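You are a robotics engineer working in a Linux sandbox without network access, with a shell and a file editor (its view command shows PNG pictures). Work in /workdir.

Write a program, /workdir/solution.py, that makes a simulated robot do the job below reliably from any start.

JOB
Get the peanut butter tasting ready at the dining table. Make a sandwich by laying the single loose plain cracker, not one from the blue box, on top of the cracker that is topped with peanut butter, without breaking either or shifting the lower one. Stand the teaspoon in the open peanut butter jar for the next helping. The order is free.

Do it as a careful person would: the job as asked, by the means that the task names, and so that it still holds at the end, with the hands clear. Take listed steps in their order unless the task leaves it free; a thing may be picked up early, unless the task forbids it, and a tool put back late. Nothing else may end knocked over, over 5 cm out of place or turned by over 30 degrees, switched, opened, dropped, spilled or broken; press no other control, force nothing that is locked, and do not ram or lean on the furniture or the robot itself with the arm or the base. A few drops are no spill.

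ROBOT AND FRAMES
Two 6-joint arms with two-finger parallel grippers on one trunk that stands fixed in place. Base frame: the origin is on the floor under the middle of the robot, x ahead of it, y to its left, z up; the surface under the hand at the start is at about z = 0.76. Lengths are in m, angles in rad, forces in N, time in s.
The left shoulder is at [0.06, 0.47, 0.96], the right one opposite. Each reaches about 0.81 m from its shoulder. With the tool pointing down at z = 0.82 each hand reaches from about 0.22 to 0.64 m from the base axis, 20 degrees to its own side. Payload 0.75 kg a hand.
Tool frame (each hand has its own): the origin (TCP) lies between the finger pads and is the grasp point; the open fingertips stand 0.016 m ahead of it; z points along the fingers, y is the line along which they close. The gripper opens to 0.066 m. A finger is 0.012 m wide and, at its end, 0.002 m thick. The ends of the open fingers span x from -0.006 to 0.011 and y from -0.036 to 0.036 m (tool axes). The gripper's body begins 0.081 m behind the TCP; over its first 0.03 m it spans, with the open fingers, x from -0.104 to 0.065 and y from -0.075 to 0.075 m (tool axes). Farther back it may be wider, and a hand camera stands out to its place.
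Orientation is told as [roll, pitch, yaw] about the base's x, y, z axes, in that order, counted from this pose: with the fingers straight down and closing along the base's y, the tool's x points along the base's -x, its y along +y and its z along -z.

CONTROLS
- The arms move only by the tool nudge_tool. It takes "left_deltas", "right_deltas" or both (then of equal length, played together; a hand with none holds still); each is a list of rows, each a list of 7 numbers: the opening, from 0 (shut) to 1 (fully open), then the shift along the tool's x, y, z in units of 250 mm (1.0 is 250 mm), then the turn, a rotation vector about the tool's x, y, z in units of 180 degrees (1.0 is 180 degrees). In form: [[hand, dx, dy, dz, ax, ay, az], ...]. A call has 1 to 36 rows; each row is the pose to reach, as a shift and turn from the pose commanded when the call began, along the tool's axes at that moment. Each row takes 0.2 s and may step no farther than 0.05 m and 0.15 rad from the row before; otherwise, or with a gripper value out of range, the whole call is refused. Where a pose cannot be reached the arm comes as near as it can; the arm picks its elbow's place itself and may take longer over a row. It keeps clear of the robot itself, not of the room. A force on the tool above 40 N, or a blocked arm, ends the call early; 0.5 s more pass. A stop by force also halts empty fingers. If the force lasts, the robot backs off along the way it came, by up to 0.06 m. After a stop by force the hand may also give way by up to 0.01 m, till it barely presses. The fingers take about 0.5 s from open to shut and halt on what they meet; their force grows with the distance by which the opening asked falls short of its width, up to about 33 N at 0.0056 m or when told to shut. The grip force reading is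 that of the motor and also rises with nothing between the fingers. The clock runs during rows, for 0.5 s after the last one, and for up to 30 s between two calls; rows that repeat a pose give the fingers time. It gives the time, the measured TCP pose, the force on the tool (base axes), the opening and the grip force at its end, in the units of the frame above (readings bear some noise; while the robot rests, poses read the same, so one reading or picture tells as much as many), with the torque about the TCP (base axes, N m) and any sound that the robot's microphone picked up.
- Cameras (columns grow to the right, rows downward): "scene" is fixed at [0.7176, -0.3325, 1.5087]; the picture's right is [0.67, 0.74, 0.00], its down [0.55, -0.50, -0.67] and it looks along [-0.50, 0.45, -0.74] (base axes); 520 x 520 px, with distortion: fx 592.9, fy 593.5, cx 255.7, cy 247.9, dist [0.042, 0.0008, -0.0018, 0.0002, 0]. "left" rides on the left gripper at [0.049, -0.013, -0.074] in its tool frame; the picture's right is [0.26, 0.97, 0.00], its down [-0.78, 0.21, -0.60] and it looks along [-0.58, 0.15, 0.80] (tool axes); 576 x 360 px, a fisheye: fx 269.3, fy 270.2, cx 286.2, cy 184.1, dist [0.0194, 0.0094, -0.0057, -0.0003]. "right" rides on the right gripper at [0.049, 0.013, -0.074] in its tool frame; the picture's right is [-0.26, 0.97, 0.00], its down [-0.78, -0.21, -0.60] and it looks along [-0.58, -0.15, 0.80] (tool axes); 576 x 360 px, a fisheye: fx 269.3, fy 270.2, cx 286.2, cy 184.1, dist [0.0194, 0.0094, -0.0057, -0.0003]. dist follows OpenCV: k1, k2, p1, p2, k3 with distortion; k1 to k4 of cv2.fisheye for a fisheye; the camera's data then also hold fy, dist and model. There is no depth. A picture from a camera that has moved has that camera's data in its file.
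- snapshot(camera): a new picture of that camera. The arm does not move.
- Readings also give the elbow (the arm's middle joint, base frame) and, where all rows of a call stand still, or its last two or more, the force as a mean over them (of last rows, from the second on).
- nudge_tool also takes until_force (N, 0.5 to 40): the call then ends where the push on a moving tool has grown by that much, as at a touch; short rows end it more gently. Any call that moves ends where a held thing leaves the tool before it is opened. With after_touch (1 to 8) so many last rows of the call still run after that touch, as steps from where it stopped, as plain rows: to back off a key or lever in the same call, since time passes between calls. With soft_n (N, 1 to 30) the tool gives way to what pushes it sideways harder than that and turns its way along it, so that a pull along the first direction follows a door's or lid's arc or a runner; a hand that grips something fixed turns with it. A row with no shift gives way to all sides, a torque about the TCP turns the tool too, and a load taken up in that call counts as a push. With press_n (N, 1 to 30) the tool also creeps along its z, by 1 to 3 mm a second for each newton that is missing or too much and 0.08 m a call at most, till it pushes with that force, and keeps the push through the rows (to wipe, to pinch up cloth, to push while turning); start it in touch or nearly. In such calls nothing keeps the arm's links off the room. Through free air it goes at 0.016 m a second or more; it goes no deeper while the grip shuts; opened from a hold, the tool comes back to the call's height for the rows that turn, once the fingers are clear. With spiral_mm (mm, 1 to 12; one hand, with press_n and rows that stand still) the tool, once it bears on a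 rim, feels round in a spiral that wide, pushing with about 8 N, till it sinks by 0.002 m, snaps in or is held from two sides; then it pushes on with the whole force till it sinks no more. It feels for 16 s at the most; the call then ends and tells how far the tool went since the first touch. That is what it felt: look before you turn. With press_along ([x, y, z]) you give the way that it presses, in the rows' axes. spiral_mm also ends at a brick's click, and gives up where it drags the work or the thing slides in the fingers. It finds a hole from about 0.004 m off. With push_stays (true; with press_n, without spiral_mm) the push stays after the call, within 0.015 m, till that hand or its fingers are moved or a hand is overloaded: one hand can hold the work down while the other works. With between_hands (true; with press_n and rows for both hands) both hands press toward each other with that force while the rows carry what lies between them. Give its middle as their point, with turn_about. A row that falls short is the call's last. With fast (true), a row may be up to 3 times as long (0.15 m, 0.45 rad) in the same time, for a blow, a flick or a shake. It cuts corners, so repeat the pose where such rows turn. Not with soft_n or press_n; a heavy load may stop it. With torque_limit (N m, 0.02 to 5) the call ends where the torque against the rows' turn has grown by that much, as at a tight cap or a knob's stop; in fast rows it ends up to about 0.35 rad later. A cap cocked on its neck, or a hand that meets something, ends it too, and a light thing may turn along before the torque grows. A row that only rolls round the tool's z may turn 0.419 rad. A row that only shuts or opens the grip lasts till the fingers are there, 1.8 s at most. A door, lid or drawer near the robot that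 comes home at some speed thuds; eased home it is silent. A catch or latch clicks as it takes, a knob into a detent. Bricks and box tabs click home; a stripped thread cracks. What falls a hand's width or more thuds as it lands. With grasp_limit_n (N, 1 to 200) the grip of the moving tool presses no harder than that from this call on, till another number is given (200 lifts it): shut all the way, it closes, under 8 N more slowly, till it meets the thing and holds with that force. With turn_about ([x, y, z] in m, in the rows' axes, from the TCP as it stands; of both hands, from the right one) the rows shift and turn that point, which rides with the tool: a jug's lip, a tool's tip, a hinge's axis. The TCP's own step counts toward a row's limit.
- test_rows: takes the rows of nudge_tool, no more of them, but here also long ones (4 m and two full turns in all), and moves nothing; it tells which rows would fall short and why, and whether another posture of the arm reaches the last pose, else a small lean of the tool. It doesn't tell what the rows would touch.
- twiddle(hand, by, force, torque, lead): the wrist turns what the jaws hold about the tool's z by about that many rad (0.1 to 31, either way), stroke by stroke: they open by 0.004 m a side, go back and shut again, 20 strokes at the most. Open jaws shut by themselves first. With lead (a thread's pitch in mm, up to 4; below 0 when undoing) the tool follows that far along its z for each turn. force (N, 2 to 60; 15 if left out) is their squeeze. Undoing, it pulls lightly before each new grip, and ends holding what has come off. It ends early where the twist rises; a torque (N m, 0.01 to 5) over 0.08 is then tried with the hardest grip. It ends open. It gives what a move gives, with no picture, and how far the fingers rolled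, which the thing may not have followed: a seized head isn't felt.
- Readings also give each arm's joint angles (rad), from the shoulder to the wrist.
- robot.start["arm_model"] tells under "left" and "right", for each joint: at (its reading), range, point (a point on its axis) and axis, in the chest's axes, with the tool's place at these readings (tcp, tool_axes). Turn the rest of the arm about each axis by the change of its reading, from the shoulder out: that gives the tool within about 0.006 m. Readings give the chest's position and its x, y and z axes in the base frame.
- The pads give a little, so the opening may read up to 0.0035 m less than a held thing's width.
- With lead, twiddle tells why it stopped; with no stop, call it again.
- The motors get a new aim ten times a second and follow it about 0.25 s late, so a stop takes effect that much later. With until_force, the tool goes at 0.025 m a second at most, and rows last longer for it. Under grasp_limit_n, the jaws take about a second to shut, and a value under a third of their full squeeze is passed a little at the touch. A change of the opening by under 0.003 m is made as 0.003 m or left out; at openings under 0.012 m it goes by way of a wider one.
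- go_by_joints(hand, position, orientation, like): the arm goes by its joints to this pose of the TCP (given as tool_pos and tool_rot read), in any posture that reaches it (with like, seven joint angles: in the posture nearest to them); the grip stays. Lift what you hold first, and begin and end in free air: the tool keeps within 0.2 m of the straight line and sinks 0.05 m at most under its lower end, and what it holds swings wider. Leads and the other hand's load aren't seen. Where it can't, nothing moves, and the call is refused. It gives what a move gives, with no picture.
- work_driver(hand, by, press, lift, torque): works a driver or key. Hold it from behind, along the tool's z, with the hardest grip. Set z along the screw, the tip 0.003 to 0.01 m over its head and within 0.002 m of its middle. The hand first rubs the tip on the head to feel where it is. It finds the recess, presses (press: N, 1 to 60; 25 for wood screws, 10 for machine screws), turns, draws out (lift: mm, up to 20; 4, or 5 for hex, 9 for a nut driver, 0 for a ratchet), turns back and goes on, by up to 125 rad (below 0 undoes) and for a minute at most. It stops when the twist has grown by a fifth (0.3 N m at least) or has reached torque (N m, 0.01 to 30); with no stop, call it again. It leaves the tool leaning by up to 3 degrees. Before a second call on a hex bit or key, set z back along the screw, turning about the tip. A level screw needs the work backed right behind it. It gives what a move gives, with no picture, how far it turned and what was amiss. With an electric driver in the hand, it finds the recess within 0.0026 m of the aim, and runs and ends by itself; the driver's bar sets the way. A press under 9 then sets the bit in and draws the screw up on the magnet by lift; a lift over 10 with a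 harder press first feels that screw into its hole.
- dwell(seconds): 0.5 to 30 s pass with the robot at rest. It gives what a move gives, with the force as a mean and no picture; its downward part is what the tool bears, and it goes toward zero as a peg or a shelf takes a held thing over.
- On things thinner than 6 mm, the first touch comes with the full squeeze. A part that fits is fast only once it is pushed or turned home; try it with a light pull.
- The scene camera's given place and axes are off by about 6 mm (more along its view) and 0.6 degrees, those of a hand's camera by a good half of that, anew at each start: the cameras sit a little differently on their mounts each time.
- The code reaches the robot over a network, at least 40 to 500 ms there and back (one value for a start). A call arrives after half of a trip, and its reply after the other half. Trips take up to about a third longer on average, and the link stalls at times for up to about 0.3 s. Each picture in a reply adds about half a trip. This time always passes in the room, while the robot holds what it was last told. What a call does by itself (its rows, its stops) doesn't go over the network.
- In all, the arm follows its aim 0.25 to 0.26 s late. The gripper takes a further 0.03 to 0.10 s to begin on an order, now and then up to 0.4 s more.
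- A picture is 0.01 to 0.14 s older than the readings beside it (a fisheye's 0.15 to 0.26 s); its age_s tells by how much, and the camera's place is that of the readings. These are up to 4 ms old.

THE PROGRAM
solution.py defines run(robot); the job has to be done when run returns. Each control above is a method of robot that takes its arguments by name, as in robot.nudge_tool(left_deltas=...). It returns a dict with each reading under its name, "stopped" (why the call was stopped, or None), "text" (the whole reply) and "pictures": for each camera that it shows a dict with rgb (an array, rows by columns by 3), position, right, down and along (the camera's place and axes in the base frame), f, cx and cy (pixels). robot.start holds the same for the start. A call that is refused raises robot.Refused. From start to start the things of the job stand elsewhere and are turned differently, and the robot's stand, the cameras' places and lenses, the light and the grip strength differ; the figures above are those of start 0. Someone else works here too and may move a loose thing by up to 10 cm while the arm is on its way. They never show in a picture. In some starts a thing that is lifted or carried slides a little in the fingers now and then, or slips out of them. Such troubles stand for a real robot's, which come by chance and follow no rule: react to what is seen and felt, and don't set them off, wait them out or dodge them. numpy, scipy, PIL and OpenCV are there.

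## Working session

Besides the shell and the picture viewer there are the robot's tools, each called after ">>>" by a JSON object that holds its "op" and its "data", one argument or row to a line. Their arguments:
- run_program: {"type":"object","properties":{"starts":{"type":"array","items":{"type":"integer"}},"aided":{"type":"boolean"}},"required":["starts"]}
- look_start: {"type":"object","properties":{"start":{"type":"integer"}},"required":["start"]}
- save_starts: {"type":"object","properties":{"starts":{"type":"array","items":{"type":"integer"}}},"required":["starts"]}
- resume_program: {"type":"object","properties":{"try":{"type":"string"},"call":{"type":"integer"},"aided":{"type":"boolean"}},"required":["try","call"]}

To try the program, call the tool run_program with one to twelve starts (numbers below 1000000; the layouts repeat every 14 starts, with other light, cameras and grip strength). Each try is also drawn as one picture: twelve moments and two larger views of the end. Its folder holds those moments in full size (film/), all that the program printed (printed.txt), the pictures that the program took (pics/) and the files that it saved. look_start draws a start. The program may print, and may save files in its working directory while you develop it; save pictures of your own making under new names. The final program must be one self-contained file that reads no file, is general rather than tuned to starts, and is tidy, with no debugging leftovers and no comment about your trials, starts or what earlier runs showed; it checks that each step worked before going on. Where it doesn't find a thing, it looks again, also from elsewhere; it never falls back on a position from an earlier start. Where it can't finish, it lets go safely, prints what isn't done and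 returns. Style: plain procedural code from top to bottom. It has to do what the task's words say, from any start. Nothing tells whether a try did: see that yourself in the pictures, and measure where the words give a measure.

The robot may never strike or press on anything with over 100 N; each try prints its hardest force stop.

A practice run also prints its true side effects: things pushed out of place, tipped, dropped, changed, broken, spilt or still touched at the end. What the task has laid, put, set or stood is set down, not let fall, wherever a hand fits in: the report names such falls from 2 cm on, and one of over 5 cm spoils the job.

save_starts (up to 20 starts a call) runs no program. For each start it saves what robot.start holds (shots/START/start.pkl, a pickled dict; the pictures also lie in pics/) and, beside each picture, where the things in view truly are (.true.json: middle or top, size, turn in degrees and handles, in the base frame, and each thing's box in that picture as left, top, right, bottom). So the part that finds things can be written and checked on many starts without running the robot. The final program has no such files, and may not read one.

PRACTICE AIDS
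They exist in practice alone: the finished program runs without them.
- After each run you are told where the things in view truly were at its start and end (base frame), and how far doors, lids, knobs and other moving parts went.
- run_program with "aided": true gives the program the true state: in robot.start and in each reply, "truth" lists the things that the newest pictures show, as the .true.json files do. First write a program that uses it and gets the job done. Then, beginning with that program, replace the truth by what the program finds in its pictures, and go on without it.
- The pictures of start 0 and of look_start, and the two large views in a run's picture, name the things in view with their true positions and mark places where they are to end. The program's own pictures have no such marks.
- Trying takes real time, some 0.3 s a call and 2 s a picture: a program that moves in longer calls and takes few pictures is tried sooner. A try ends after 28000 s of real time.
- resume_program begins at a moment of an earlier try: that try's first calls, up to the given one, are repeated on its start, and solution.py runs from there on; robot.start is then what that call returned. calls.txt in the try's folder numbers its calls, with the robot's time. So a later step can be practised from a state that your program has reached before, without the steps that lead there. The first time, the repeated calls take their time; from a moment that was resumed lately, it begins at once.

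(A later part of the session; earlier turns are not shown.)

```bash
cd /workdir/dev && cat p2_arm.py p3_plan.py
```

```text
# ---------------------------------------------------------------- the arms

# An arm's errors: those of its six readings, a shift of the whole, and the camera's height on the tool.

FIRST_DOUBT = np.diag(np.array([0.02] * 3 + [0.04] * 3 + [0.006] * 3 + [0.002]) ** 2)


def new_arm(hand, start):
    model = start["arm_model"][hand]
    chest = np.array(start["chest position"])
    axis = np.array(model["axis"])[JOINTS]
    at = np.array(model["at"])[JOINTS]
    return dict(at=at, limits=np.array(model["range"])[JOINTS], point=np.array(model["point"])[JOINTS] + chest,
                axis=axis / np.linalg.norm(axis, axis=1, keepdims=True), tcp=np.array(model["tcp"]) + chest,
                R=tidy_rotation(np.array(model["tool_axes"]).T), mount=mount_of(hand, start["pictures"][hand]),
                aim=at.copy(), opening=1.0, sag=FIRST_SAG.copy(), way=np.zeros(6), seen_at=at.copy(),
                error=np.zeros(10), doubt=FIRST_DOUBT)


def forward(arm, q):
    """TCP, tool axes, Jacobian and joint places for these joint angles."""
    R, t, axes, places = np.eye(3), np.zeros(3), [], []
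    for axis, point, turn in zip(arm["axis"], arm["point"], q - arm["at"]):
        axes.append(R @ axis)
        places.append(R @ point + t)
        R = R @ rotv(axis * turn)
        t = places[-1] - R @ point
    p, axes, places = R @ arm["tcp"] + t, np.array(axes), np.array(places)
    return p, R @ arm["R"], np.r_[cross(axes, p - places).T, axes.T], places


def true_pose(hand, q=None):
    """Where the tool truly is at these readings, the present ones if none are given."""
    arm = S[hand]
    p, R = forward(arm, (joints(hand) if q is None else q) + arm["error"][:6])[:2]
    return p + arm["error"][6:9], R


def solve(hand, p, R, near=None):
    """The readings at which the tool truly has this pose, with the elbow up and the wrist bent
    the usual way; None if there are none. near is a first guess."""
    arm = S[hand]
    wrist = p - arm["error"][6:9] + R @ WRIST
    reach = wrist - arm["point"][1]
    if np.linalg.norm(reach) > 0.598:
        return None
    if near is None:
        near = np.array([np.arctan2(reach[1], reach[0]) * arm["axis"][0, 2], 0.0, 1.5, 0.0, 1.3, 0.0])
    q = near + arm["error"][:6]
    for _ in range(40):
        now, axes, J, _ = forward(arm, q)
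        miss = np.r_[wrist - now - axes @ WRIST, vrot(R @ axes.T)]
        if np.abs(miss).max() < 2e-5:
            if wrap(q[4]) < 0:
                q[3:] = q[3] + np.pi, -q[4], q[5] + np.pi
            q = wrap(q - arm["error"][:6])
            usable = np.all((q > arm["limits"][:, 0] + 0.06) & (q < arm["limits"][:, 1] - 0.06))
            return q if usable and q[2] > 0.4 and q[4] > 0.2 else None
        J[:3] += cross(J[3:].T, axes @ WRIST).T
        step = J.T @ np.linalg.solve(J @ J.T + 1e-5 * np.eye(6), miss)
        q = q + np.clip(step, -0.6, 0.6)
    return None


def joints(hand):
    return np.array(S["reply"][hand + "_joint angles"])[JOINTS]


def opening(hand):
    return S["reply"][hand + "_opening"]


def hand_camera(hand, picture):
    """The picture with its camera's true pose. The arm's errors are learnt from it on the way."""
    arm, q = S[hand], joints(hand)
    moved = min(np.abs(q - arm["seen_at"]).max(), 1)
    arm["doubt"] = arm["doubt"] + np.diag(np.r_[[0.001 + 0.004 * moved] * 6, [0.0002 + 0.001 * moved] * 3, 0.0] ** 2)
    arm["seen_at"] = q

    def expected():
        p, R = true_pose(hand)
        return dict(camera_of(picture), p=p + R @ arm["mount"][0] + arm["error"][9] * UP, R=R @ arm["mount"][1])

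    cam = expected()
    p, _, J, _ = forward(arm, q + arm["error"][:6])
    J[:3] += cross(J[3:].T, cam["p"] - p).T
    J = np.c_[J, np.eye(6)[:, [0, 1, 2, 2]]]
    before = J @ arm["doubt"] @ J.T
    fit = locate(S["marks"], cam, before)
    if fit:
        gain = arm["doubt"] @ J.T @ np.linalg.inv(before)
        arm["error"] = arm["error"] + gain @ fit["x"]
        arm["doubt"] = arm["doubt"] + gain @ (fit["doubt"] - before) @ gain.T
        dbg("   seen", hand, len(fit["points"]), fit["x"][:3] * 1000, np.degrees(fit["x"][3:]), "err", arm["error"] * 1000)
    else:
        dbg("   NOT located", hand)
    return dict(expected(), located=fit is not None)


def learn_touch(hand, point):
    """Learn from the fact that this point of the tool lies on the table."""
    arm = S[hand]
    p, R, J, _ = forward(arm, joints(hand) + arm["error"][:6])
    row = np.r_[J[2] + cross(J[3:].T, R @ point)[:, 2], UP, 0.0]
    gain = arm["doubt"] @ row / (row @ arm["doubt"] @ row + 0.0007 ** 2)
    dbg("   touch", (p + R @ point + arm["error"][6:9] - TABLE)[2] * 1000)
    arm["error"] = arm["error"] + gain * (TABLE - (p + R @ point + arm["error"][6:9])[2])
    arm["doubt"] = arm["doubt"] - np.outer(gain, row @ arm["doubt"])


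def look(name):
    picture = S["robot"].snapshot(camera=name)["pictures"][name]
    return dict(S["scene"], rgb=picture["rgb"].astype(np.float32)) if name == "scene" else hand_camera(name, picture)


# A joint trails its aim by its friction and by its load. The friction's share is about the same
# everywhere; the load's share, the sag, is learnt from every move through free air.
FRICTION = np.array([0.0025, 0.0195, 0.006, 0.003, 0.0045, 0.003])
FIRST_SAG = np.array([0.0, -0.011, 0.0, 0.0, 0.0, 0.0])


def play(hand, aims, **options):
    """Send the joint aims as rows, one aim to a row."""
    arm = S[hand]
    for first in range(0, len(aims), 36):
        p0, R0 = forward(arm, arm["aim"])[:2]
        rows = []
        for aim in aims[first:first + 36]:
            p, R = forward(arm, aim)[:2]
            rows.append([float(v) for v in (arm["opening"], *(R0.T @ (p - p0) / 0.25), *(vrot(R0.T @ R) / np.pi))])
        S["reply"] = S["robot"].nudge_tool(**{hand + "_deltas": rows}, **options)
        arm["aim"] = aim.copy()
        if S["reply"]["stopped"]:
            dbg("   STOPPED", S["reply"]["stopped"])
            arm["aim"] = joints(hand)
            return False
    return True


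def follow(hand, path, speed=0.12, free=True):
    """Go through the joint postures of the path at about this speed, leading each joint."""
    arm = S[hand]
    start = before = joints(hand)
    aims = [arm["aim"]]
    for q in path:
        way = np.where(np.abs(q - before) > 0.0015, np.sign(q - before), arm["way"])
        if np.any(way != arm["way"]) and (speed < 0.1 or before is start):
            slack = before + arm["sag"] + 0.85 * way * FRICTION
            aims += list(np.linspace(aims[-1], slack, int(np.abs(slack - aims[-1]).sum() / 0.12) + 2)[1:])
        arm["way"] = way
        aim = q + arm["sag"] + way * FRICTION
        a, b = forward(arm, before), forward(arm, q)
        rows = max(np.linalg.norm(b[0] - a[0]) / (0.2 * speed), np.linalg.norm(vrot(a[1].T @ b[1])) / min(speed, 0.1),
                   np.abs(aim - aims[-1]).max() / 0.1, np.abs(aim - aims[-1]) @ [0.7, 0.7, 0.55, 0.2, 0.2, 0.01] / 0.048,
                   np.linalg.norm(vrot(forward(arm, aim)[1] @ forward(arm, aims[-1])[1].T)) / 0.13)
        aims += list(np.linspace(aims[-1], aim, int(rows) + 2)[1:])
        before = q
    if not play(hand, aims[1:] + aims[-1:]):
        return False
    q = joints(hand)
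    if free:
        slid = ((q - start) * arm["way"] > 0.002) | ((path[-1] - q) * arm["way"] > 0)
        sag = arm["aim"] - q - arm["way"] * FRICTION
        arm["sag"] = arm["sag"] + 0.6 * slid * np.clip(sag - arm["sag"], -0.02, 0.02)
    return True


def settle(hand, p, R, within=0.002, tries=3):
    """Small corrections till the tool truly has this pose. Gives what is left of the distance."""
    for _ in range(tries + 1):
        now, axes = true_pose(hand)
        off, turn = np.linalg.norm(now - p), np.linalg.norm(vrot(axes.T @ R))
        dbg("   settle", (now - p) * 1000, np.degrees(vrot(axes @ R.T)), S["reply"][hand + "_contact_force"])
        q = solve(hand, p, R, joints(hand))
        if (off < within and turn < 8 * within) or q is None or _ == tries:
            break
        follow(hand, [q], speed=0.05)
    return off


def line(hand, p, R, start=None):
    """Joint postures along the straight line to this pose; None if it cannot be followed."""
    q = joints(hand) if start is None else start
    p0, R0 = true_pose(hand, q)
    turn = vrot(R0.T @ R)
    steps = int(max(np.linalg.norm(p - p0) / 0.015, np.linalg.norm(turn) / 0.09)) + 1
    path = []
    for t in np.arange(1, steps + 1) / steps:
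        nxt = solve(hand, p0 + t * (p - p0), R0 @ rotv(t * turn), q)
        if nxt is None or np.abs(nxt - q).max() > 0.45:
            return None
        path.append(nxt)
        q = nxt
    return path


def set_grip(hand, width, rows=4, **options):
    """Open or shut the fingers where the hand is. Gives the opening that they reach."""
    S[hand]["opening"] = float(np.clip(width / FULL_OPEN, 0, 1))
    play(hand, [S[hand]["aim"]] * rows, **options)
    return opening(hand)


# ---------------------------------------------------------------- keeping clear

JAR_RADIUS, JAR_HEIGHT = 0.036, 0.096
CRACKER, THICK = 0.053, 0.004            # side and thickness of a cracker
DOLLOP_HEIGHT = 0.016                    # top of the peanut butter on the lower cracker
SPOON_HALF = 0.07                        # half the spoon's length
PLATFORM = (0.18, 0.832)                 # front and top of the plate on which the arms stand

BODY = np.array([(x, y, z) for x in np.linspace(-0.104, 0.065, 6) for y in np.linspace(-0.075, 0.075, 5)
                 for z in (-0.081, -0.12)])
FINGER = np.array([(x, y, z) for z, thick, x0, x1 in ((0.016, 0.002, -0.002, 0.009), (-0.004, 0.011, -0.005, 0.013),
                                                      (-0.03, 0.03, -0.012, 0.02), (-0.055, 0.04, -0.02, 0.025))
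                   for x in (x0, x1) for y in (0, thick)])
NOTHING = np.zeros((0, 3))


def arm_shape(hand, q, width, load=NOTHING):
    """Balls that cover fingers and load, then the gripper's body, then the arm: middles and radii."""
    arm = S[hand]
    p, R, _, places = forward(arm, q + arm["error"][:6])
    finger = FINGER + [0, width / 2, 0]
    tool = np.r_[finger, finger * [1, -1, 1], load, BODY]
    links = np.r_[np.linspace(p + R @ WRIST * 0.65, places[4], 3), np.linspace(places[4], places[2], 7)[1:]]
    return np.r_[p + tool @ R.T, links] + arm["error"][6:9], np.r_[np.zeros(len(tool)), np.full(len(links), 0.04)]


def obstacles(but):
    """The things on the table as upright cylinders: x, y, radius and height."""
    square = [(u, v, 0.0175, THICK) for u in (-0.0133, 0.0133) for v in (-0.0133, 0.0133)]
    shapes = dict(jar=[(0, 0, JAR_RADIUS, JAR_HEIGHT)], stood=[(0, 0, 0.052, 0.14)], plain=square,
                  topped=square + [(0, 0, 0.021, 0.01), (0, 0, 0.014, DOLLOP_HEIGHT)],
                  spoon=[(u, 0, 0.015 if u > 0 else 0.01, 0.014) for u in (-0.06, -0.04, -0.02, 0.0, 0.03, 0.055)])
    rows = []
    for name, pose in S["things"].items():
        raised = pose[3] + 0.035 * np.linalg.norm(pose[4:]) if name == "plain" else 0.0
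        for u, v, radius, height in [] if name in but else shapes[name]:
            rows.append((*(pose[:2] + (rotv(pose[2] * UP) @ [u, v, 0])[:2]), radius, height + raised))
    return np.array(rows).reshape(-1, 4)


def clearance(hand, q, width, load=NOTHING, but=()):
    """The least gap between this arm and the table, the things, the platform and the other arm."""
    points, radii = arm_shape(hand, q, width, load)
    x, _, z = points.T
    things = obstacles(but)
    aside = np.linalg.norm(points[:, None, :2] - things[:, :2], axis=2) - things[:, 2]
    gaps = np.maximum(aside, z[:, None] - TABLE - things[:, 3]).min(1, initial=1.0)
    gaps = np.minimum(gaps, np.maximum(x - PLATFORM[0], z - PLATFORM[1]))
    body = 2 * len(FINGER) + len(load)
    gaps[body:] = np.minimum(gaps[body:], z[body:] - TABLE - 0.02)
    others, other_radii = S[OTHER[hand]]["shape"]
    gaps = np.minimum(gaps, (cdist(points, others) - other_radii).min(1) - 0.04)
    return (gaps - radii).min()


def strain(hand, q):
    """How awkward a posture is: stretched, near a joint's end, or out among the things at the table's right."""
    limits = S[hand]["limits"]
    ends = np.minimum(q - limits[:, 0], limits[:, 1] - q).min()
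    points = arm_shape(hand, q, FULL_OPEN)[0][:-6]
    inside = np.min([points[:, 0] - 0.24, S["edge"] - points[:, 1], 1.2 - points[:, 2]], axis=0).max()
    return 2 * max(0, 0.85 - q[2]) + 2 * max(0, 0.6 - q[4]) + 3 * max(0, 0.3 - ends) + 40 * max(0, inside)


def route(hand, start, goal, width, load=NOTHING):
    """Joint postures from one posture to another, rising first and sinking last as far as it takes."""
    def raised(q, rise):
        p, R = true_pose(hand, q)
        return line(hand, p + rise * UP, R, q) if rise else []

    def lowest(q):
        return arm_shape(hand, q, width, load)[0][:, 2].min()

    need = min(0.02, clearance(hand, start, width, load) - 0.003, clearance(hand, goal, width, load) - 0.003)
    floor = min(lowest(start), lowest(goal), TABLE + 0.04) - 0.005
    rises = (0, 0.03, 0.07, 0.12, 0.18)
    ups, downs = [[raised(q, rise) for rise in rises] for q in (start, goal)]
    for i, j in sorted(np.ndindex(5, 5), key=sum):
        if ups[i] is None or downs[j] is None:
            continue
        a, b = ([start] + ups[i])[-1], ([goal] + downs[j])[-1]
        steps = int(np.max(np.abs(b - a) / [0.04, 0.04, 0.04, 0.09, 0.09, 0.09])) + 2
        path = ups[i] + list(np.linspace(a, b, steps)[1:]) + ([goal] + downs[j])[-2::-1]
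        if all(lowest(q) > floor and clearance(hand, q, width, load) > need for q in path):
            return path
    return None


# ---------------------------------------------------------------- choosing how to take hold

CARRY_AT = 0.034                         # height at which the cracker is carried
HOLD_AT = -0.044                         # where the spoon is held, from its middle toward the bowl
SPOON_OPEN = 0.04


def pinch_point(lean):
    """The lowest point of the leaning fingertips, in the tool frame."""
    return TIP + [0.0052 * np.sign(lean), 0, 0]


def rate(hand, poses, width, load=NOTHING, but=()):
    """The cost of a row of poses and the postures for them; None if one is out of reach or not clear."""
    postures, q = [], None
    for p, R in poses:
        q = solve(hand, p, R, q)
        if q is None or postures and np.abs(q - postures[-1]).max() > 1.5:
            return None
        postures.append(q)
    gap = min(clearance(hand, q, width, load, but) for q in postures)
    if gap < 0.004:
        return None
    return max(strain(hand, q) for q in postures) + 50 * max(0, 0.02 - gap), postures


def square_to(cracker, yaw):
    """The yaw nearest to this one that is square to the cracker's edges."""
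    return yaw + wrap(cracker[2] - yaw, np.pi / 2)


def cracker_grip_pose(cracker, yaw, lean, rise=0.0):
    """The tool's pose with the fingertips at two edges of the cracker; under a raised one they reach a little lower."""
    middle, axes = cracker_frame(cracker)
    R = axes @ tool_axes(square_to(cracker, yaw) - cracker[2], lean)
    return middle + (rise - min(cracker[3] / 2, 0.002)) * axes[:, 2] - R @ pinch_point(lean), R


def cracker_load(lean):
    corners = np.array([(x, y, 0) for x in (-1, 0, 1) for y in (-1, 0, 1)]) * CRACKER / 2
    return pinch_point(lean) + corners @ tool_axes(0, lean)


def cracker_grips(hand, cracker, leans, but):
    """The ways to have the fingers at two edges of a cracker at this pose: cost, yaw, lean, postures."""
    grips = []
    for lean in leans:
        for yaw in cracker[2] + np.pi / 2 * np.arange(4):
            poses = [cracker_grip_pose(cracker, yaw, lean, rise) for rise in (0, 0.03)]
            rated = rate(hand, poses, FULL_OPEN, but=but)
            if rated:
                slope = abs(poses[0][1][2, 1])
                grips.append((rated[0] + (1.5 * lean if lean > 0 else -lean) + 2 * slope, yaw, lean, rated[1]))
    return grips


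def cracker_lays(hand, lean):
    return cracker_grips(hand, np.r_[S["things"]["topped"], DOLLOP_HEIGHT + 0.002, 0, 0], [lean], ("plain", "topped"))


def stops_before_laying(hand, lean):
    """Places from which the carrying hand sees the topped cracker, best first: cost, yaw, posture."""
    above = np.r_[S["things"]["topped"], CARRY_AT + 0.002, 0, 0]
    offsets = [(-0.092 - 0.06 * lean, 0, 0)] if lean < 0.3 else []
    offsets += [(0, aside, 0.5) for aside in (0.085, -0.085)] + [(0, aside, 0.9) for aside in (0.06, -0.06)]
    stops = []
    for cost, yaw, _, _ in cracker_lays(hand, lean):
        p, R = cracker_grip_pose(above, yaw, lean)
        for ahead, aside, hidden in offsets:
            place = p + rotv(yaw * UP) @ [ahead, aside, 0]
            rated = rate(hand, [(place, R)], CRACKER, cracker_load(lean))
            if rated:
                way = 3 * apart(place, true_pose(hand)[0]) + 0.1 * np.abs(rated[1][0] - joints(hand)).max()
                stops.append((max(cost, rated[0]) + hidden + way, yaw, rated[1][0]))
    return sorted(stops, key=lambda stop: stop[0])


def plan_cracker():
    """Hand, yaw and lean with which the plain cracker is best taken and then laid on the other."""
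    plain, topped = S["things"]["plain"], S["things"]["topped"]
    plans = []
    for hand in HANDS:
        for lean in np.radians([0, -12, 15, -24, 28, 38]):
            lays = cracker_lays(hand, lean)
            for cost, yaw, _, postures in cracker_grips(hand, plain, [lean], ("plain",)) if lays else []:
                cost += min(lay[0] + 0.1 * np.abs(lay[3][0] - postures[0]).max() + 3 * apart(plain, topped - 0.09 * heading(lay[1]))
                            for lay in lays)
                cost += 0.05 * np.abs(postures[0] - joints(hand)).max() + 0.15 * S["tried"].count((hand, lean))
                plans.append((cost, hand, yaw, lean))
    return min(plans)[1:] if plans else None


def spoon_in_hand(lean, side):
    """The held point and the way to the bowl in the tool frame; side 1 has the bowl where the camera looks."""
    R = tool_axes(0, lean)
    return pinch_point(lean) + R.T @ UP * 0.006, R.T @ heading(0) * side


def spoon_load(lean, side):
    held, way = spoon_in_hand(lean, side)
    return np.array([held + (u - HOLD_AT) * way + [0, v, 0]
                     for u, v in ((-0.07, 0), (0.01, 0), (0.045, -0.015), (0.045, 0.015), (0.07, 0))])


def spoon_grip_pose(spoon, lean, side, back=0.0):
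    R = tool_axes(spoon[2] + np.pi * (side < 0), lean)
    return np.r_[spoon[:2], TABLE] + HOLD_AT * heading(spoon[2]) - R @ pinch_point(lean) - back * R[:, 2], R


def dip_pose(jar, lean, side, yaw, slant, height):
    """The tool's pose that has the held spoon's tip at this height over the jar's foot, bowl down."""
    held, way = spoon_in_hand(lean, side)
    R = tool_axes(yaw, lean - side * (np.pi / 2 - slant))
    tip = np.array([jar[0], jar[1], TABLE + height]) + side * 0.04 * slant * heading(yaw)
    return tip - R @ (held + (SPOON_HALF - HOLD_AT) * way), R


def spoon_dips(hand, lean, side):
    """The ways to stand the held spoon in the jar: cost, yaw, slant, postures."""
    dips = []
    for slant in np.radians([0, 10]):
        for yaw in np.radians(np.arange(0, 360, 20)):
            poses = [dip_pose(S["things"]["jar"], lean, side, yaw, slant, height) for height in (JAR_HEIGHT + 0.03, 0.005)]
            poses.append((poses[1][0] - 0.06 * poses[1][1][:, 2] + 0.01 * UP, poses[1][1]))
            rated = rate(hand, poses, 0.025, but=("spoon",))
            if rated:
                dips.append((rated[0] + slant, yaw, slant, rated[1]))
    return sorted(dips, key=lambda dip: dip[0])


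def plan_spoon():
    """Hand, lean and side with which the spoon is best taken and then stood in the jar."""
    grips = []
    for hand in HANDS:
        for side, degrees in ((1, 36), (1, 27), (1, 18), (1, 8), (-1, -24), (-1, -14), (-1, 0), (-1, 12)):
            lean = np.radians(degrees)
            poses = [spoon_grip_pose(S["things"]["spoon"], lean, side, back) for back in (0, 0.03, 0.07)]
            rated = rate(hand, poses, SPOON_OPEN, but=("spoon",))
            if rated:
                cost = rated[0] + 0.6 * (0.65 - side * lean) + 0.2 * (side < 0) + 0.25 * S["tried"].count((hand, lean, side))
                grips.append((cost, hand, lean, side, rated[1][0]))
    best = (np.inf, None, None, None)
    for cost, hand, lean, side, q in sorted(grips, key=lambda grip: grip[0]):
        if cost < best[0] - 0.2:
            for dip in spoon_dips(hand, lean, side):
                best = min(best, (cost + dip[0] + 0.1 * np.abs(dip[3][0] - q).max(), hand, lean, side))
    return best[1:] if best[1] else None
```

```bash
cd /workdir/dev && cat p4_find.py devwrap.py
```

```text
# ---------------------------------------------------------------- finding things in pictures
# A pose is x, y and yaw. A likeness rates many poses at once, from 0 to 1, by probing the picture
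# at points on the thing and just beside it.

AREA = (0.16, 0.68, -0.48, 0.36)         # the part of the table within the arms' reach
HOLES = 0.0088 * np.array([(i, j) for i in range(-2, 3) for j in range(-2, 3) if (i + j) % 2 == 0])
DOLLOP = 0.001 * np.array([23, 21, 17, 17, 20, 22, 23, 23, 22, 21, 19, 17, 17, 17, 23, 25])   # its radius all round


def probe(cam, image, poses, u, v, height):
    """The image at points given in each pose's own axes, and whether the picture shows them."""
    x, y, yaw = poses[:, :3].T[..., None].astype(np.float32)
    u, v, height = (np.asarray(a, np.float32) for a in (u, v, height))
    points = np.broadcast_arrays(x + u * np.cos(yaw) - v * np.sin(yaw), y + u * np.sin(yaw) + v * np.cos(yaw), TABLE + height)
    uv = project(cam, np.stack(points, -1))
    return sample(image, uv), in_picture(cam, uv)


def all_parts(parts, unseen):
    """Geometric mean over the parts, each a pair of values and of where these are seen."""
    means = [np.where(seen, values, unseen).mean(1) for values, seen in parts]
    return np.prod(np.clip(means, 0.02, 1), axis=0) ** (1 / len(parts))


def spoon_height(u):
    return np.interp(u, (-0.07, 0.005, 0.025, 0.07), (0.002, 0.012, 0.011, 0.008))


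def handle_contrast(cam, poses, u):
    """How much the handle, dark or glinting, stands out from the cloth on both of its sides."""
    half = np.interp(u, (-0.05, 0.005), (0.004, 0.002))
    v = np.concatenate([-0.65 * half, 0 * half, 0.65 * half, -half - 0.003, half + 0.003])
    grey, seen = probe(cam, cam["grey"], poses, np.tile(u, 5), v, np.tile(spoon_height(u), 5))
    *across, left, right = np.split(grey, 5, axis=1)
    dark = np.minimum(left, right) - np.array(across)
    glint = np.array(across) - np.maximum(left, right)
    stands_out = np.maximum(dark, np.minimum(2 * glint, dark.max(0)))
    return np.tanh(1.1 * (stands_out.mean(0) + dark.max(0))) * ramp(np.minimum(left, right), -1.5, -0.9), seen[:, :len(u)]


def spoon_likeness(cam, poses, unseen=0.1):
    turn = np.radians([35, 60, 85, 110, 135, -35, -60, -85, -110, -135, 0, 12, -12])
    edges = []
    for grow in (-0.003, 0.003):
        u = np.r_[0.046 + (0.024 + grow) * np.cos(turn), -SPOON_HALF - 1.3 * grow]
        edges.append(probe(cam, cam["grey"], poses, u, np.r_[(0.0145 + grow) * np.sin(turn), 0], spoon_height(u)))
    rim, seen = np.tanh(1.6 * (edges[1][0] - edges[0][0])), edges[1][1]
    parts = [(rim[:, k], seen[:, k]) for k in (slice(0, 5), slice(5, 10), slice(10, 14), slice(13, 14))]
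    parts[3] = (0.15 + 0.85 * parts[3][0], parts[3][1])
    parts += [handle_contrast(cam, poses, np.arange(4) * 0.007 + u) for u in (-0.063, -0.035, -0.007)]
    return all_parts(parts, unseen)


def spoon_seeds(cam, places):
    """Poses whose handle lies along a dark line through one of the places."""
    turn = np.arange(8) * np.pi / 4
    grey, seen = probe(cam, cam["grey"], places, np.r_[0, 0.008 * np.cos(turn)], np.r_[0, 0.008 * np.sin(turn)], 0.006)
    places = places[seen[:, 0] & (np.minimum(grey[:, 1:5], grey[:, 5:]).max(1) - grey[:, 0] > 0.15)]
    poses = (places[:, None] + np.outer(np.radians(np.arange(0, 360, 6)), UP)).reshape(-1, 3)
    poses[:, :2] += 0.035 * np.c_[np.cos(poses[:, 2]), np.sin(poses[:, 2])]
    if len(poses) > 4000:
        poses = poses[np.argsort(-handle_contrast(cam, poses, np.array([-0.058, -0.046, -0.022, -0.01]))[0].mean(1))[:4000]]
    return poses


def jar_likeness(cam, poses, unseen=0.1):
    to_camera = cam["p"][:2] - poses[:, :2]
    poses = np.c_[poses[:, :2], np.arctan2(to_camera[:, 1], to_camera[:, 0])]
    side = np.arccos(np.minimum(JAR_RADIUS / np.linalg.norm(to_camera, axis=1, keepdims=True), 1))
    spread, levels = np.linspace(-0.8, 0.8, 6), np.linspace(0.008, 0.07, 6)

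    def ring(image, turn, radius, height):
        return probe(cam, image, poses, radius * np.cos(turn), radius * np.sin(turn), height)

    def edge(turn, inner, outer):
        outside, seen = ring(cam["blue"], turn, *outer)
        return np.tanh(1.8 * (outside - ring(cam["blue"], turn, *inner)[0])), seen

    parts = [edge(s * side + 0 * levels, (0.032, levels), (0.039, levels)) for s in (-1, 1)]
    parts.append(edge(np.pi + (np.pi - side) * spread, (0.026, 0.074), (0.036, 0.092)))
    foot, seen = edge(side * spread, (0.034, 0.005), (0.038, 0.0))
    parts.append((0.25 + 0.75 * foot, seen))
    warm, seen = ring(cam["warm"], np.arange(9) * 2.4, 0.008 * np.sqrt(np.arange(9)), 0.073)
    parts += [(ramp(warm, 0.3, 0.65), seen)] * 2
    (inside, seen), (glass, _) = (ring(cam["warm"], side * spread, radius, 0.093) for radius in (0.028, 0.0335))
    parts += [(0.1 + 0.9 * np.tanh(4 * (inside - glass)), seen)] * 2
    (above, seen), (band, _) = (ring(cam["grey"], side * spread, 0.0355, height) for height in (0.068, 0.059))
    parts.append((0.3 + 0.7 * np.tanh(4 * (above - band)), seen))
    warm, seen = ring(cam["warm"], side * np.tile(spread[::2] + 0.15, 2), 0.034, np.repeat([0.015, 0.04], 3))
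    return all_parts(parts + [(ramp(warm, 0.0, 0.3), seen)], unseen)


def topped_likeness(cam, poses, unseen=0.1):
    turn = np.arange(16) * np.pi / 8
    (inside, _), (outside, seen) = (probe(cam, cam["blue"], poses, r * np.cos(turn), r * np.sin(turn), 0.005)
                                    for r in (DOLLOP - 0.0025, DOLLOP + 0.0025))
    outline = np.tanh(2 * (outside - inside))
    parts = [(outline * np.roll(np.abs(outline), 1, axis=1), seen)] * 2
    warm, seen = probe(cam, cam["warm"], poses, 0.65 * DOLLOP * np.cos(turn), 0.65 * DOLLOP * np.sin(turn), 0.009)
    parts.append((ramp(warm, 0.25, 0.5), seen))
    u, v = np.array([(i, j) for i in (-1, 1) for j in (-1, 1)]).T
    (hole, _), (corner, seen) = (probe(cam, cam["grey"], poses, u * r, v * r, 0.004) for r in (0.0176, 0.022))
    parts += [(ramp(corner, -0.6, -0.3), seen), (0.15 + 0.85 * np.tanh(12 * (corner - hole)), seen)]
    along = np.tile([-0.021, 0.021], 4)
    u, v = np.repeat([1, -1, 0, 0], 2), np.repeat([0, 0, 1, -1], 2)
    (crust, _), (cloth, seen) = (probe(cam, cam["warm"], poses, u * r + abs(v) * along, v * r + abs(u) * along, 0.003)
                                 for r in (0.024, 0.03))
    return all_parts(parts + [(0.15 + 0.85 * np.tanh(12 * (crust - cloth)), seen)], unseen)


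def dark_spots(cam, area, res):
    """A top view of the area and 0.03 m round it, in which a cracker's holes stand out."""
    x0, x1, y0, y1 = np.array(area) + [-0.03, 0.03, -0.03, 0.03]
    view, seen = top_view(cam, (x0, y0, int((x1 - x0) / res), int((y1 - y0) / res), res), TABLE + THICK)
    grey = np.log(view[..., 1:].mean(2) + 30)
    spots = (blur(grey, 0.003 / res) - blur(grey, 0.001 / res)) * seen
    return spots / np.sqrt(blur(spots * spots, 0.005 / res) + 0.004 ** 2), np.array([x0, y0])


def match_holes(cam, area, res, yaws):
    """The pose in the area at which the plain cracker's holes fit best, and how well."""
    spots, (x0, y0) = dark_spots(cam, area, res)
    n = int(0.03 / res)
    X, Y = np.mgrid[-n:n + 1, -n:n + 1] * res
    best = (np.zeros(3), 0.0)
    for yaw in yaws:
        U, V = X * np.cos(yaw) + Y * np.sin(yaw), Y * np.cos(yaw) - X * np.sin(yaw)
        face = (np.maximum(np.abs(U), np.abs(V)) < 0.0225).astype(np.float32)
        holes = sum(np.exp(-((U - u) ** 2 + (V - v) ** 2) / (2 * 0.0017 ** 2)) for u, v in HOLES)
        holes = ((holes - holes[face > 0].mean()) * face).astype(np.float32)
        power = np.maximum(cv2.matchTemplate(spots * spots, face, cv2.TM_CCORR), 0) + 0.05 * face.sum()
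        fit = cv2.matchTemplate(spots, holes / np.linalg.norm(holes), cv2.TM_CCORR) / np.sqrt(power)
        i, j = np.unravel_index(np.argmax(fit), fit.shape)
        if fit[i, j] > best[1]:
            best = (np.array([x0 + (i + n) * res, y0 + (j + n) * res, yaw]), float(fit[i, j]))
    return best


def area_around(near, reach):
    if near is None:
        return AREA
    return near[0] - reach, near[0] + reach, near[1] - reach, near[1] + reach


def table_places(near, reach, step):
    x0, x1, y0, y1 = area_around(near, reach)
    return np.stack(np.meshgrid(np.arange(x0, x1, step), np.arange(y0, y1, step), [0.0]), -1).reshape(-1, 3)


def climb(likeness, poses, step):
    """The best pose near the best of these, found in ever finer steps, and its likeness."""
    moves = np.array(list(np.ndindex(3, 3, 3))) - 1.0
    for scale, keep in ((1, 60), (1, 30), (0.5, 10), (0.25, 3), (0.12, 1)):
        poses = poses[np.argsort(-likeness(poses))[:keep]]
        poses = np.unique((poses[:, None] + scale * np.array(step) * moves).reshape(-1, 3).round(6), axis=0)
    scores = likeness(poses)
    return poses[np.argmax(scores)], scores.max()


def with_colours(cam):
    """The picture with its brightness, its blue and its warmth against the cloth, all as logarithms."""
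    logs = np.log(blur(cam["rgb"], 0.6) + 8)
    view, seen = probe(cam, logs, table_places(None, 0, 0.01), [0], [0], 0)
    view = view[seen] if seen.any() else view[:, 0]
    cloth = np.median(view[view[:, 2] >= np.percentile(view[:, 2], 70)], axis=0)
    red, green, blue = np.moveaxis(logs - cloth, 2, 0)
    return dict(cam, grey=np.maximum(red, green), blue=blue.copy(), warm=np.minimum(red - blue, 2.5 * (green - blue)))


def together(likeness, cams):
    """A likeness over several pictures: the best of them, raised by what the others add."""
    return lambda poses: np.sum([likeness(cam, poses) ** 4 for cam in cams], axis=0) ** 0.25


def find_spoon(cams, near=None, reach=0.0):
    places = table_places(near, reach, 0.003)
    seeds = np.concatenate([spoon_seeds(cam, places[places[:, 1] > S["edge"]]) for cam in cams] + [np.zeros((1, 3))])
    return climb(together(spoon_likeness, cams), seeds, (0.002, 0.002, 0.04))


def fit_handle(cam, spoon):
    """The spoon's pose near this one in a close-up, which may show no more than the handle."""
    slides = [(u, v, turn) for u in np.arange(-0.03, 0.031, 0.002) for v in np.arange(-0.008, 0.0081, 0.002) for turn in (-0.05, 0, 0.05)]
    seeds = spoon + np.array(slides) @ rotv(spoon[2] * UP).T

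    def likeness(poses):
        return spoon_likeness(cam, poses, 0.6) - 0.06 * ramp(np.linalg.norm(poses[:, :2] - spoon[:2], axis=1), 0.002, 0.008)

    return climb(likeness, seeds, (0.001, 0.001, 0.02))


def find_jar(cams, near=None, reach=0.0):
    return climb(together(jar_likeness, cams), table_places(near, reach, 0.005), (0.002, 0.002, 0))


def dollop_seeds(cam, places):
    """Poses at the places where something warm lies in a paler ring."""
    turn = np.arange(8) * np.pi / 4
    (warm, seen), (core, _), (ring, _) = (probe(cam, cam[image], places, r * np.cos(turn), r * np.sin(turn), 0.006)
                                          for image, r in (("warm", 0.013), ("blue", 0.013), ("blue", 0.026)))
    blob = seen.all(1) * ramp(warm, 0.25, 0.5).mean(1) ** 2 * np.tanh(2 * (ring - core)).mean(1)
    return (places[np.argsort(-blob)[:150], None] + np.outer(np.radians(np.arange(0, 360, 10)), UP)).reshape(-1, 3)


def find_topped(cams, near=None, reach=0.0):
    seeds = np.concatenate([dollop_seeds(cam, table_places(near, reach, 0.0025)) for cam in cams])
    return climb(together(topped_likeness, cams), seeds, (0.0012, 0.0012, 0.06))


def find_plain(cams, near=None, reach=0.0):
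    fits = [(*match_holes(cam, area_around(near, reach), 0.001, np.radians(np.arange(0, 90, 6))), cam) for cam in cams]
    pose, _, cam = max(fits, key=lambda fit: fit[1])
    pose, score = match_holes(cam, area_around(pose, 0.003), 0.0004, pose[2] + np.radians(np.arange(-4, 5)))
    return np.r_[pose, 0, 0, 0], score


def cracker_frame(pose):
    """The middle of the underside and the axes of a cracker. Its pose goes on with its height and its tilt."""
    return np.r_[pose[:2], TABLE + pose[3]], rotv(np.r_[pose[4:], 0.0]) @ rotv(pose[2] * UP)


def over_cracker(cam, pose):
    """The camera, carried along with a cracker from this pose to the pose 0."""
    middle, axes = cracker_frame(pose)
    return dict(cam, p=(cam["p"] - middle) @ axes + TABLE * UP, R=axes.T @ cam["R"])


def shows_cracker(cam, pose):
    return match_holes(over_cracker(cam, pose), area_around((0, 0), 0.004), 0.0005, (-0.05, 0.0, 0.05))[1]


def fit_cracker(cam, pose):
    """The full pose near this one that fits the holes in a close-up, and how well."""
    res, window = 0.0004, np.argwhere(disc(9)) - 9
    for _ in range(3):
        flat = over_cracker(cam, pose)
        spots, corner = dark_spots(flat, np.zeros(4), res)
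        cells = np.rint((HOLES - corner) / res).astype(int)[:, None] + window
        cells = cells[np.arange(len(HOLES)), np.argmax(spots[cells[..., 0], cells[..., 1]], axis=1)]
        rays = rays_to(flat, np.c_[corner + res * cells, np.full(len(HOLES), TABLE + THICK)])

        def misses(trial):
            moved = over_cracker(cam, trial)
            places = landing(dict(moved, p=moved["p"] - THICK * UP), rays)[0]
            return np.r_[(places - HOLES).ravel(), 0.0005 * (trial - pose)[4:]]

        pose = least_squares(misses, pose, loss="cauchy", f_scale=0.0007, x_scale=[1, 1, 40, 1, 40, 40]).x
    return pose, shows_cracker(cam, pose)


def find_tilted(cam, near, reach, heights=(0.005, 0.016)):
    """The full pose of the plain cracker in a close-up, though it may lie on something or lean on it."""
    tilts = [(0.0, 0.0)] + [slope * heading(way)[:2] for slope, ways in ((0.27, 6), (0.54, 12)) for way in np.arange(ways) * 2 * np.pi / ways]
    fits = []
    for guess in (np.r_[near[:2], 0.0, height, tilt] for height in heights for tilt in tilts):
        (u, v, yaw), score = match_holes(over_cracker(cam, guess), area_around((0, 0), reach), 0.0012, np.radians(np.arange(0, 90, 9)))
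        middle, axes = cracker_frame(guess)
        middle = middle + axes @ [u, v, 0]
        fits.append((score, np.r_[middle[:2], yaw, middle[2] - TABLE, guess[4:]]))
    return max((fit_cracker(cam, pose) for _, pose in sorted(fits, key=lambda fit: -fit[0])[:3]), key=lambda fit: fit[1])


def handle_over_jar(cams, jar):
    """How well the pictures show a handle that sticks out of the jar, leaning on its rim."""
    ways = np.array([(way, radius, slant) for way in np.radians(np.arange(0, 360, 5))
                     for radius in (0.02, 0.0235, 0.027, 0.0305) for slant in (0.15, 0.3, 0.45)])
    heights = np.linspace(0.104, 0.132, 8)
    out = ways[:, 1:2] + ways[:, 2:] * (heights - JAR_HEIGHT)
    points = np.stack([jar[0] + out * np.cos(ways[:, :1]), jar[1] + out * np.sin(ways[:, :1]), TABLE + heights + 0 * out], -1)
    total = 0.0
    for cam in cams:
        aside = cross(points[:, -1:] - points[:, :1], points - cam["p"])
        aside *= 0.006 / np.linalg.norm(aside, axis=2, keepdims=True)
        image = np.dstack([cam["grey"], cam["blue"]])
        left, middle, right = (sample(image, project(cam, points + k * aside)) for k in (-1, 0, 1))
        ridge = np.minimum(*(np.linalg.norm(middle - side, axis=2) for side in (left, right))) - 0.5 * np.linalg.norm(left - right, axis=2)
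        long = np.linalg.norm(project(cam, points[:, -1]) - project(cam, points[:, 0]), axis=1)
        total = total + np.quantile(np.tanh(2 * np.maximum(ridge, 0)), 0.3, axis=1) * ramp(long, 3, 10)
    return total.max()




import pickle, time
np.set_printoptions(precision=1, suppress=True, linewidth=200)
LOG = []
def dbg(*a):
    if len(LOG) >= len(OLD): print(f"[{S['reply']['clock']:.0f}|{len(LOG)-1}]", *a, file=open('dbg.txt', 'a'))
def truth(name):
    for k, kw, r in LOG[::-1]:
        for x in r.get('truth') or []:
            if x['name'] == name: return x
def tr(*names):
    for n in names:
        x = truth(n); dbg('TRUTH', n, ' '.join(f'{k}={v}' for k, v in x.items() if k not in ('name', 'size', 'box', 'corners')) if x else None)
OLD = pickle.load(open(f'/workdir/runs/{REPLAY[0]}/log.pkl', 'rb'))[:REPLAY[1] + 1] if 'REPLAY' in globals() else []
class Proxy:
    def __init__(s, robot):
        s._r = robot; s.start = OLD[0][2] if OLD else robot.start; s.Refused = robot.Refused; LOG.append(('start', {}, s.start))
    def __getattr__(s, n):
        f = getattr(s._r, n)
        def g(**kw):
            if len(LOG) < len(OLD):
                assert OLD[len(LOG)][0] == n, (len(LOG), n)
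                LOG.append(OLD[len(LOG)]); return LOG[-1][2]
            r = f(**kw); LOG.append((n, kw, r))
            if 'sound' in r['text'] or 'hear' in r['text']: dbg('SOUND', [l for l in r['text'].split('\n') if 'sound' in l or 'hear' in l])
            return r
        return g
_run = run
def run(robot):
    try: _run(Proxy(robot))
    finally: pickle.dump(LOG, open('log.pkl', 'wb'))
NAMES = dict(plain='plain cracker', topped='topped cracker', spoon='teaspoon', jar='peanut butter jar')
def terr(name, pose):
    t = truth(NAMES[name])
    if not t: return ''
    per = np.pi / 2 if name == 'plain' else 2 * np.pi
    return 'err ' + str(np.r_[(pose[:2] - t['centre'][:2]) * 1000, 0 if name == 'jar' else np.degrees(wrap(pose[2] - np.radians(t['yaw']), per))])
def inhand(hand, name):
    t = truth(NAMES[name])
    if not t: return ''
    p, R = true_pose(hand)
    return f"true in tool {R.T @ (np.array(t['centre']) - p) * 1000} yaw {t['yaw']} tilt {t['tilt']} open {S['reply'][hand + '_opening']}"
_look = look
def look(name):
    cam = _look(name)
    LOG[-1][2]['cam'] = dict(p=cam['p'], R=cam['R'], located=cam.get('located'), things={k: v.copy() for k, v in S['things'].items()},
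                             tool={h: true_pose(h) for h in HANDS})
    return cam
```

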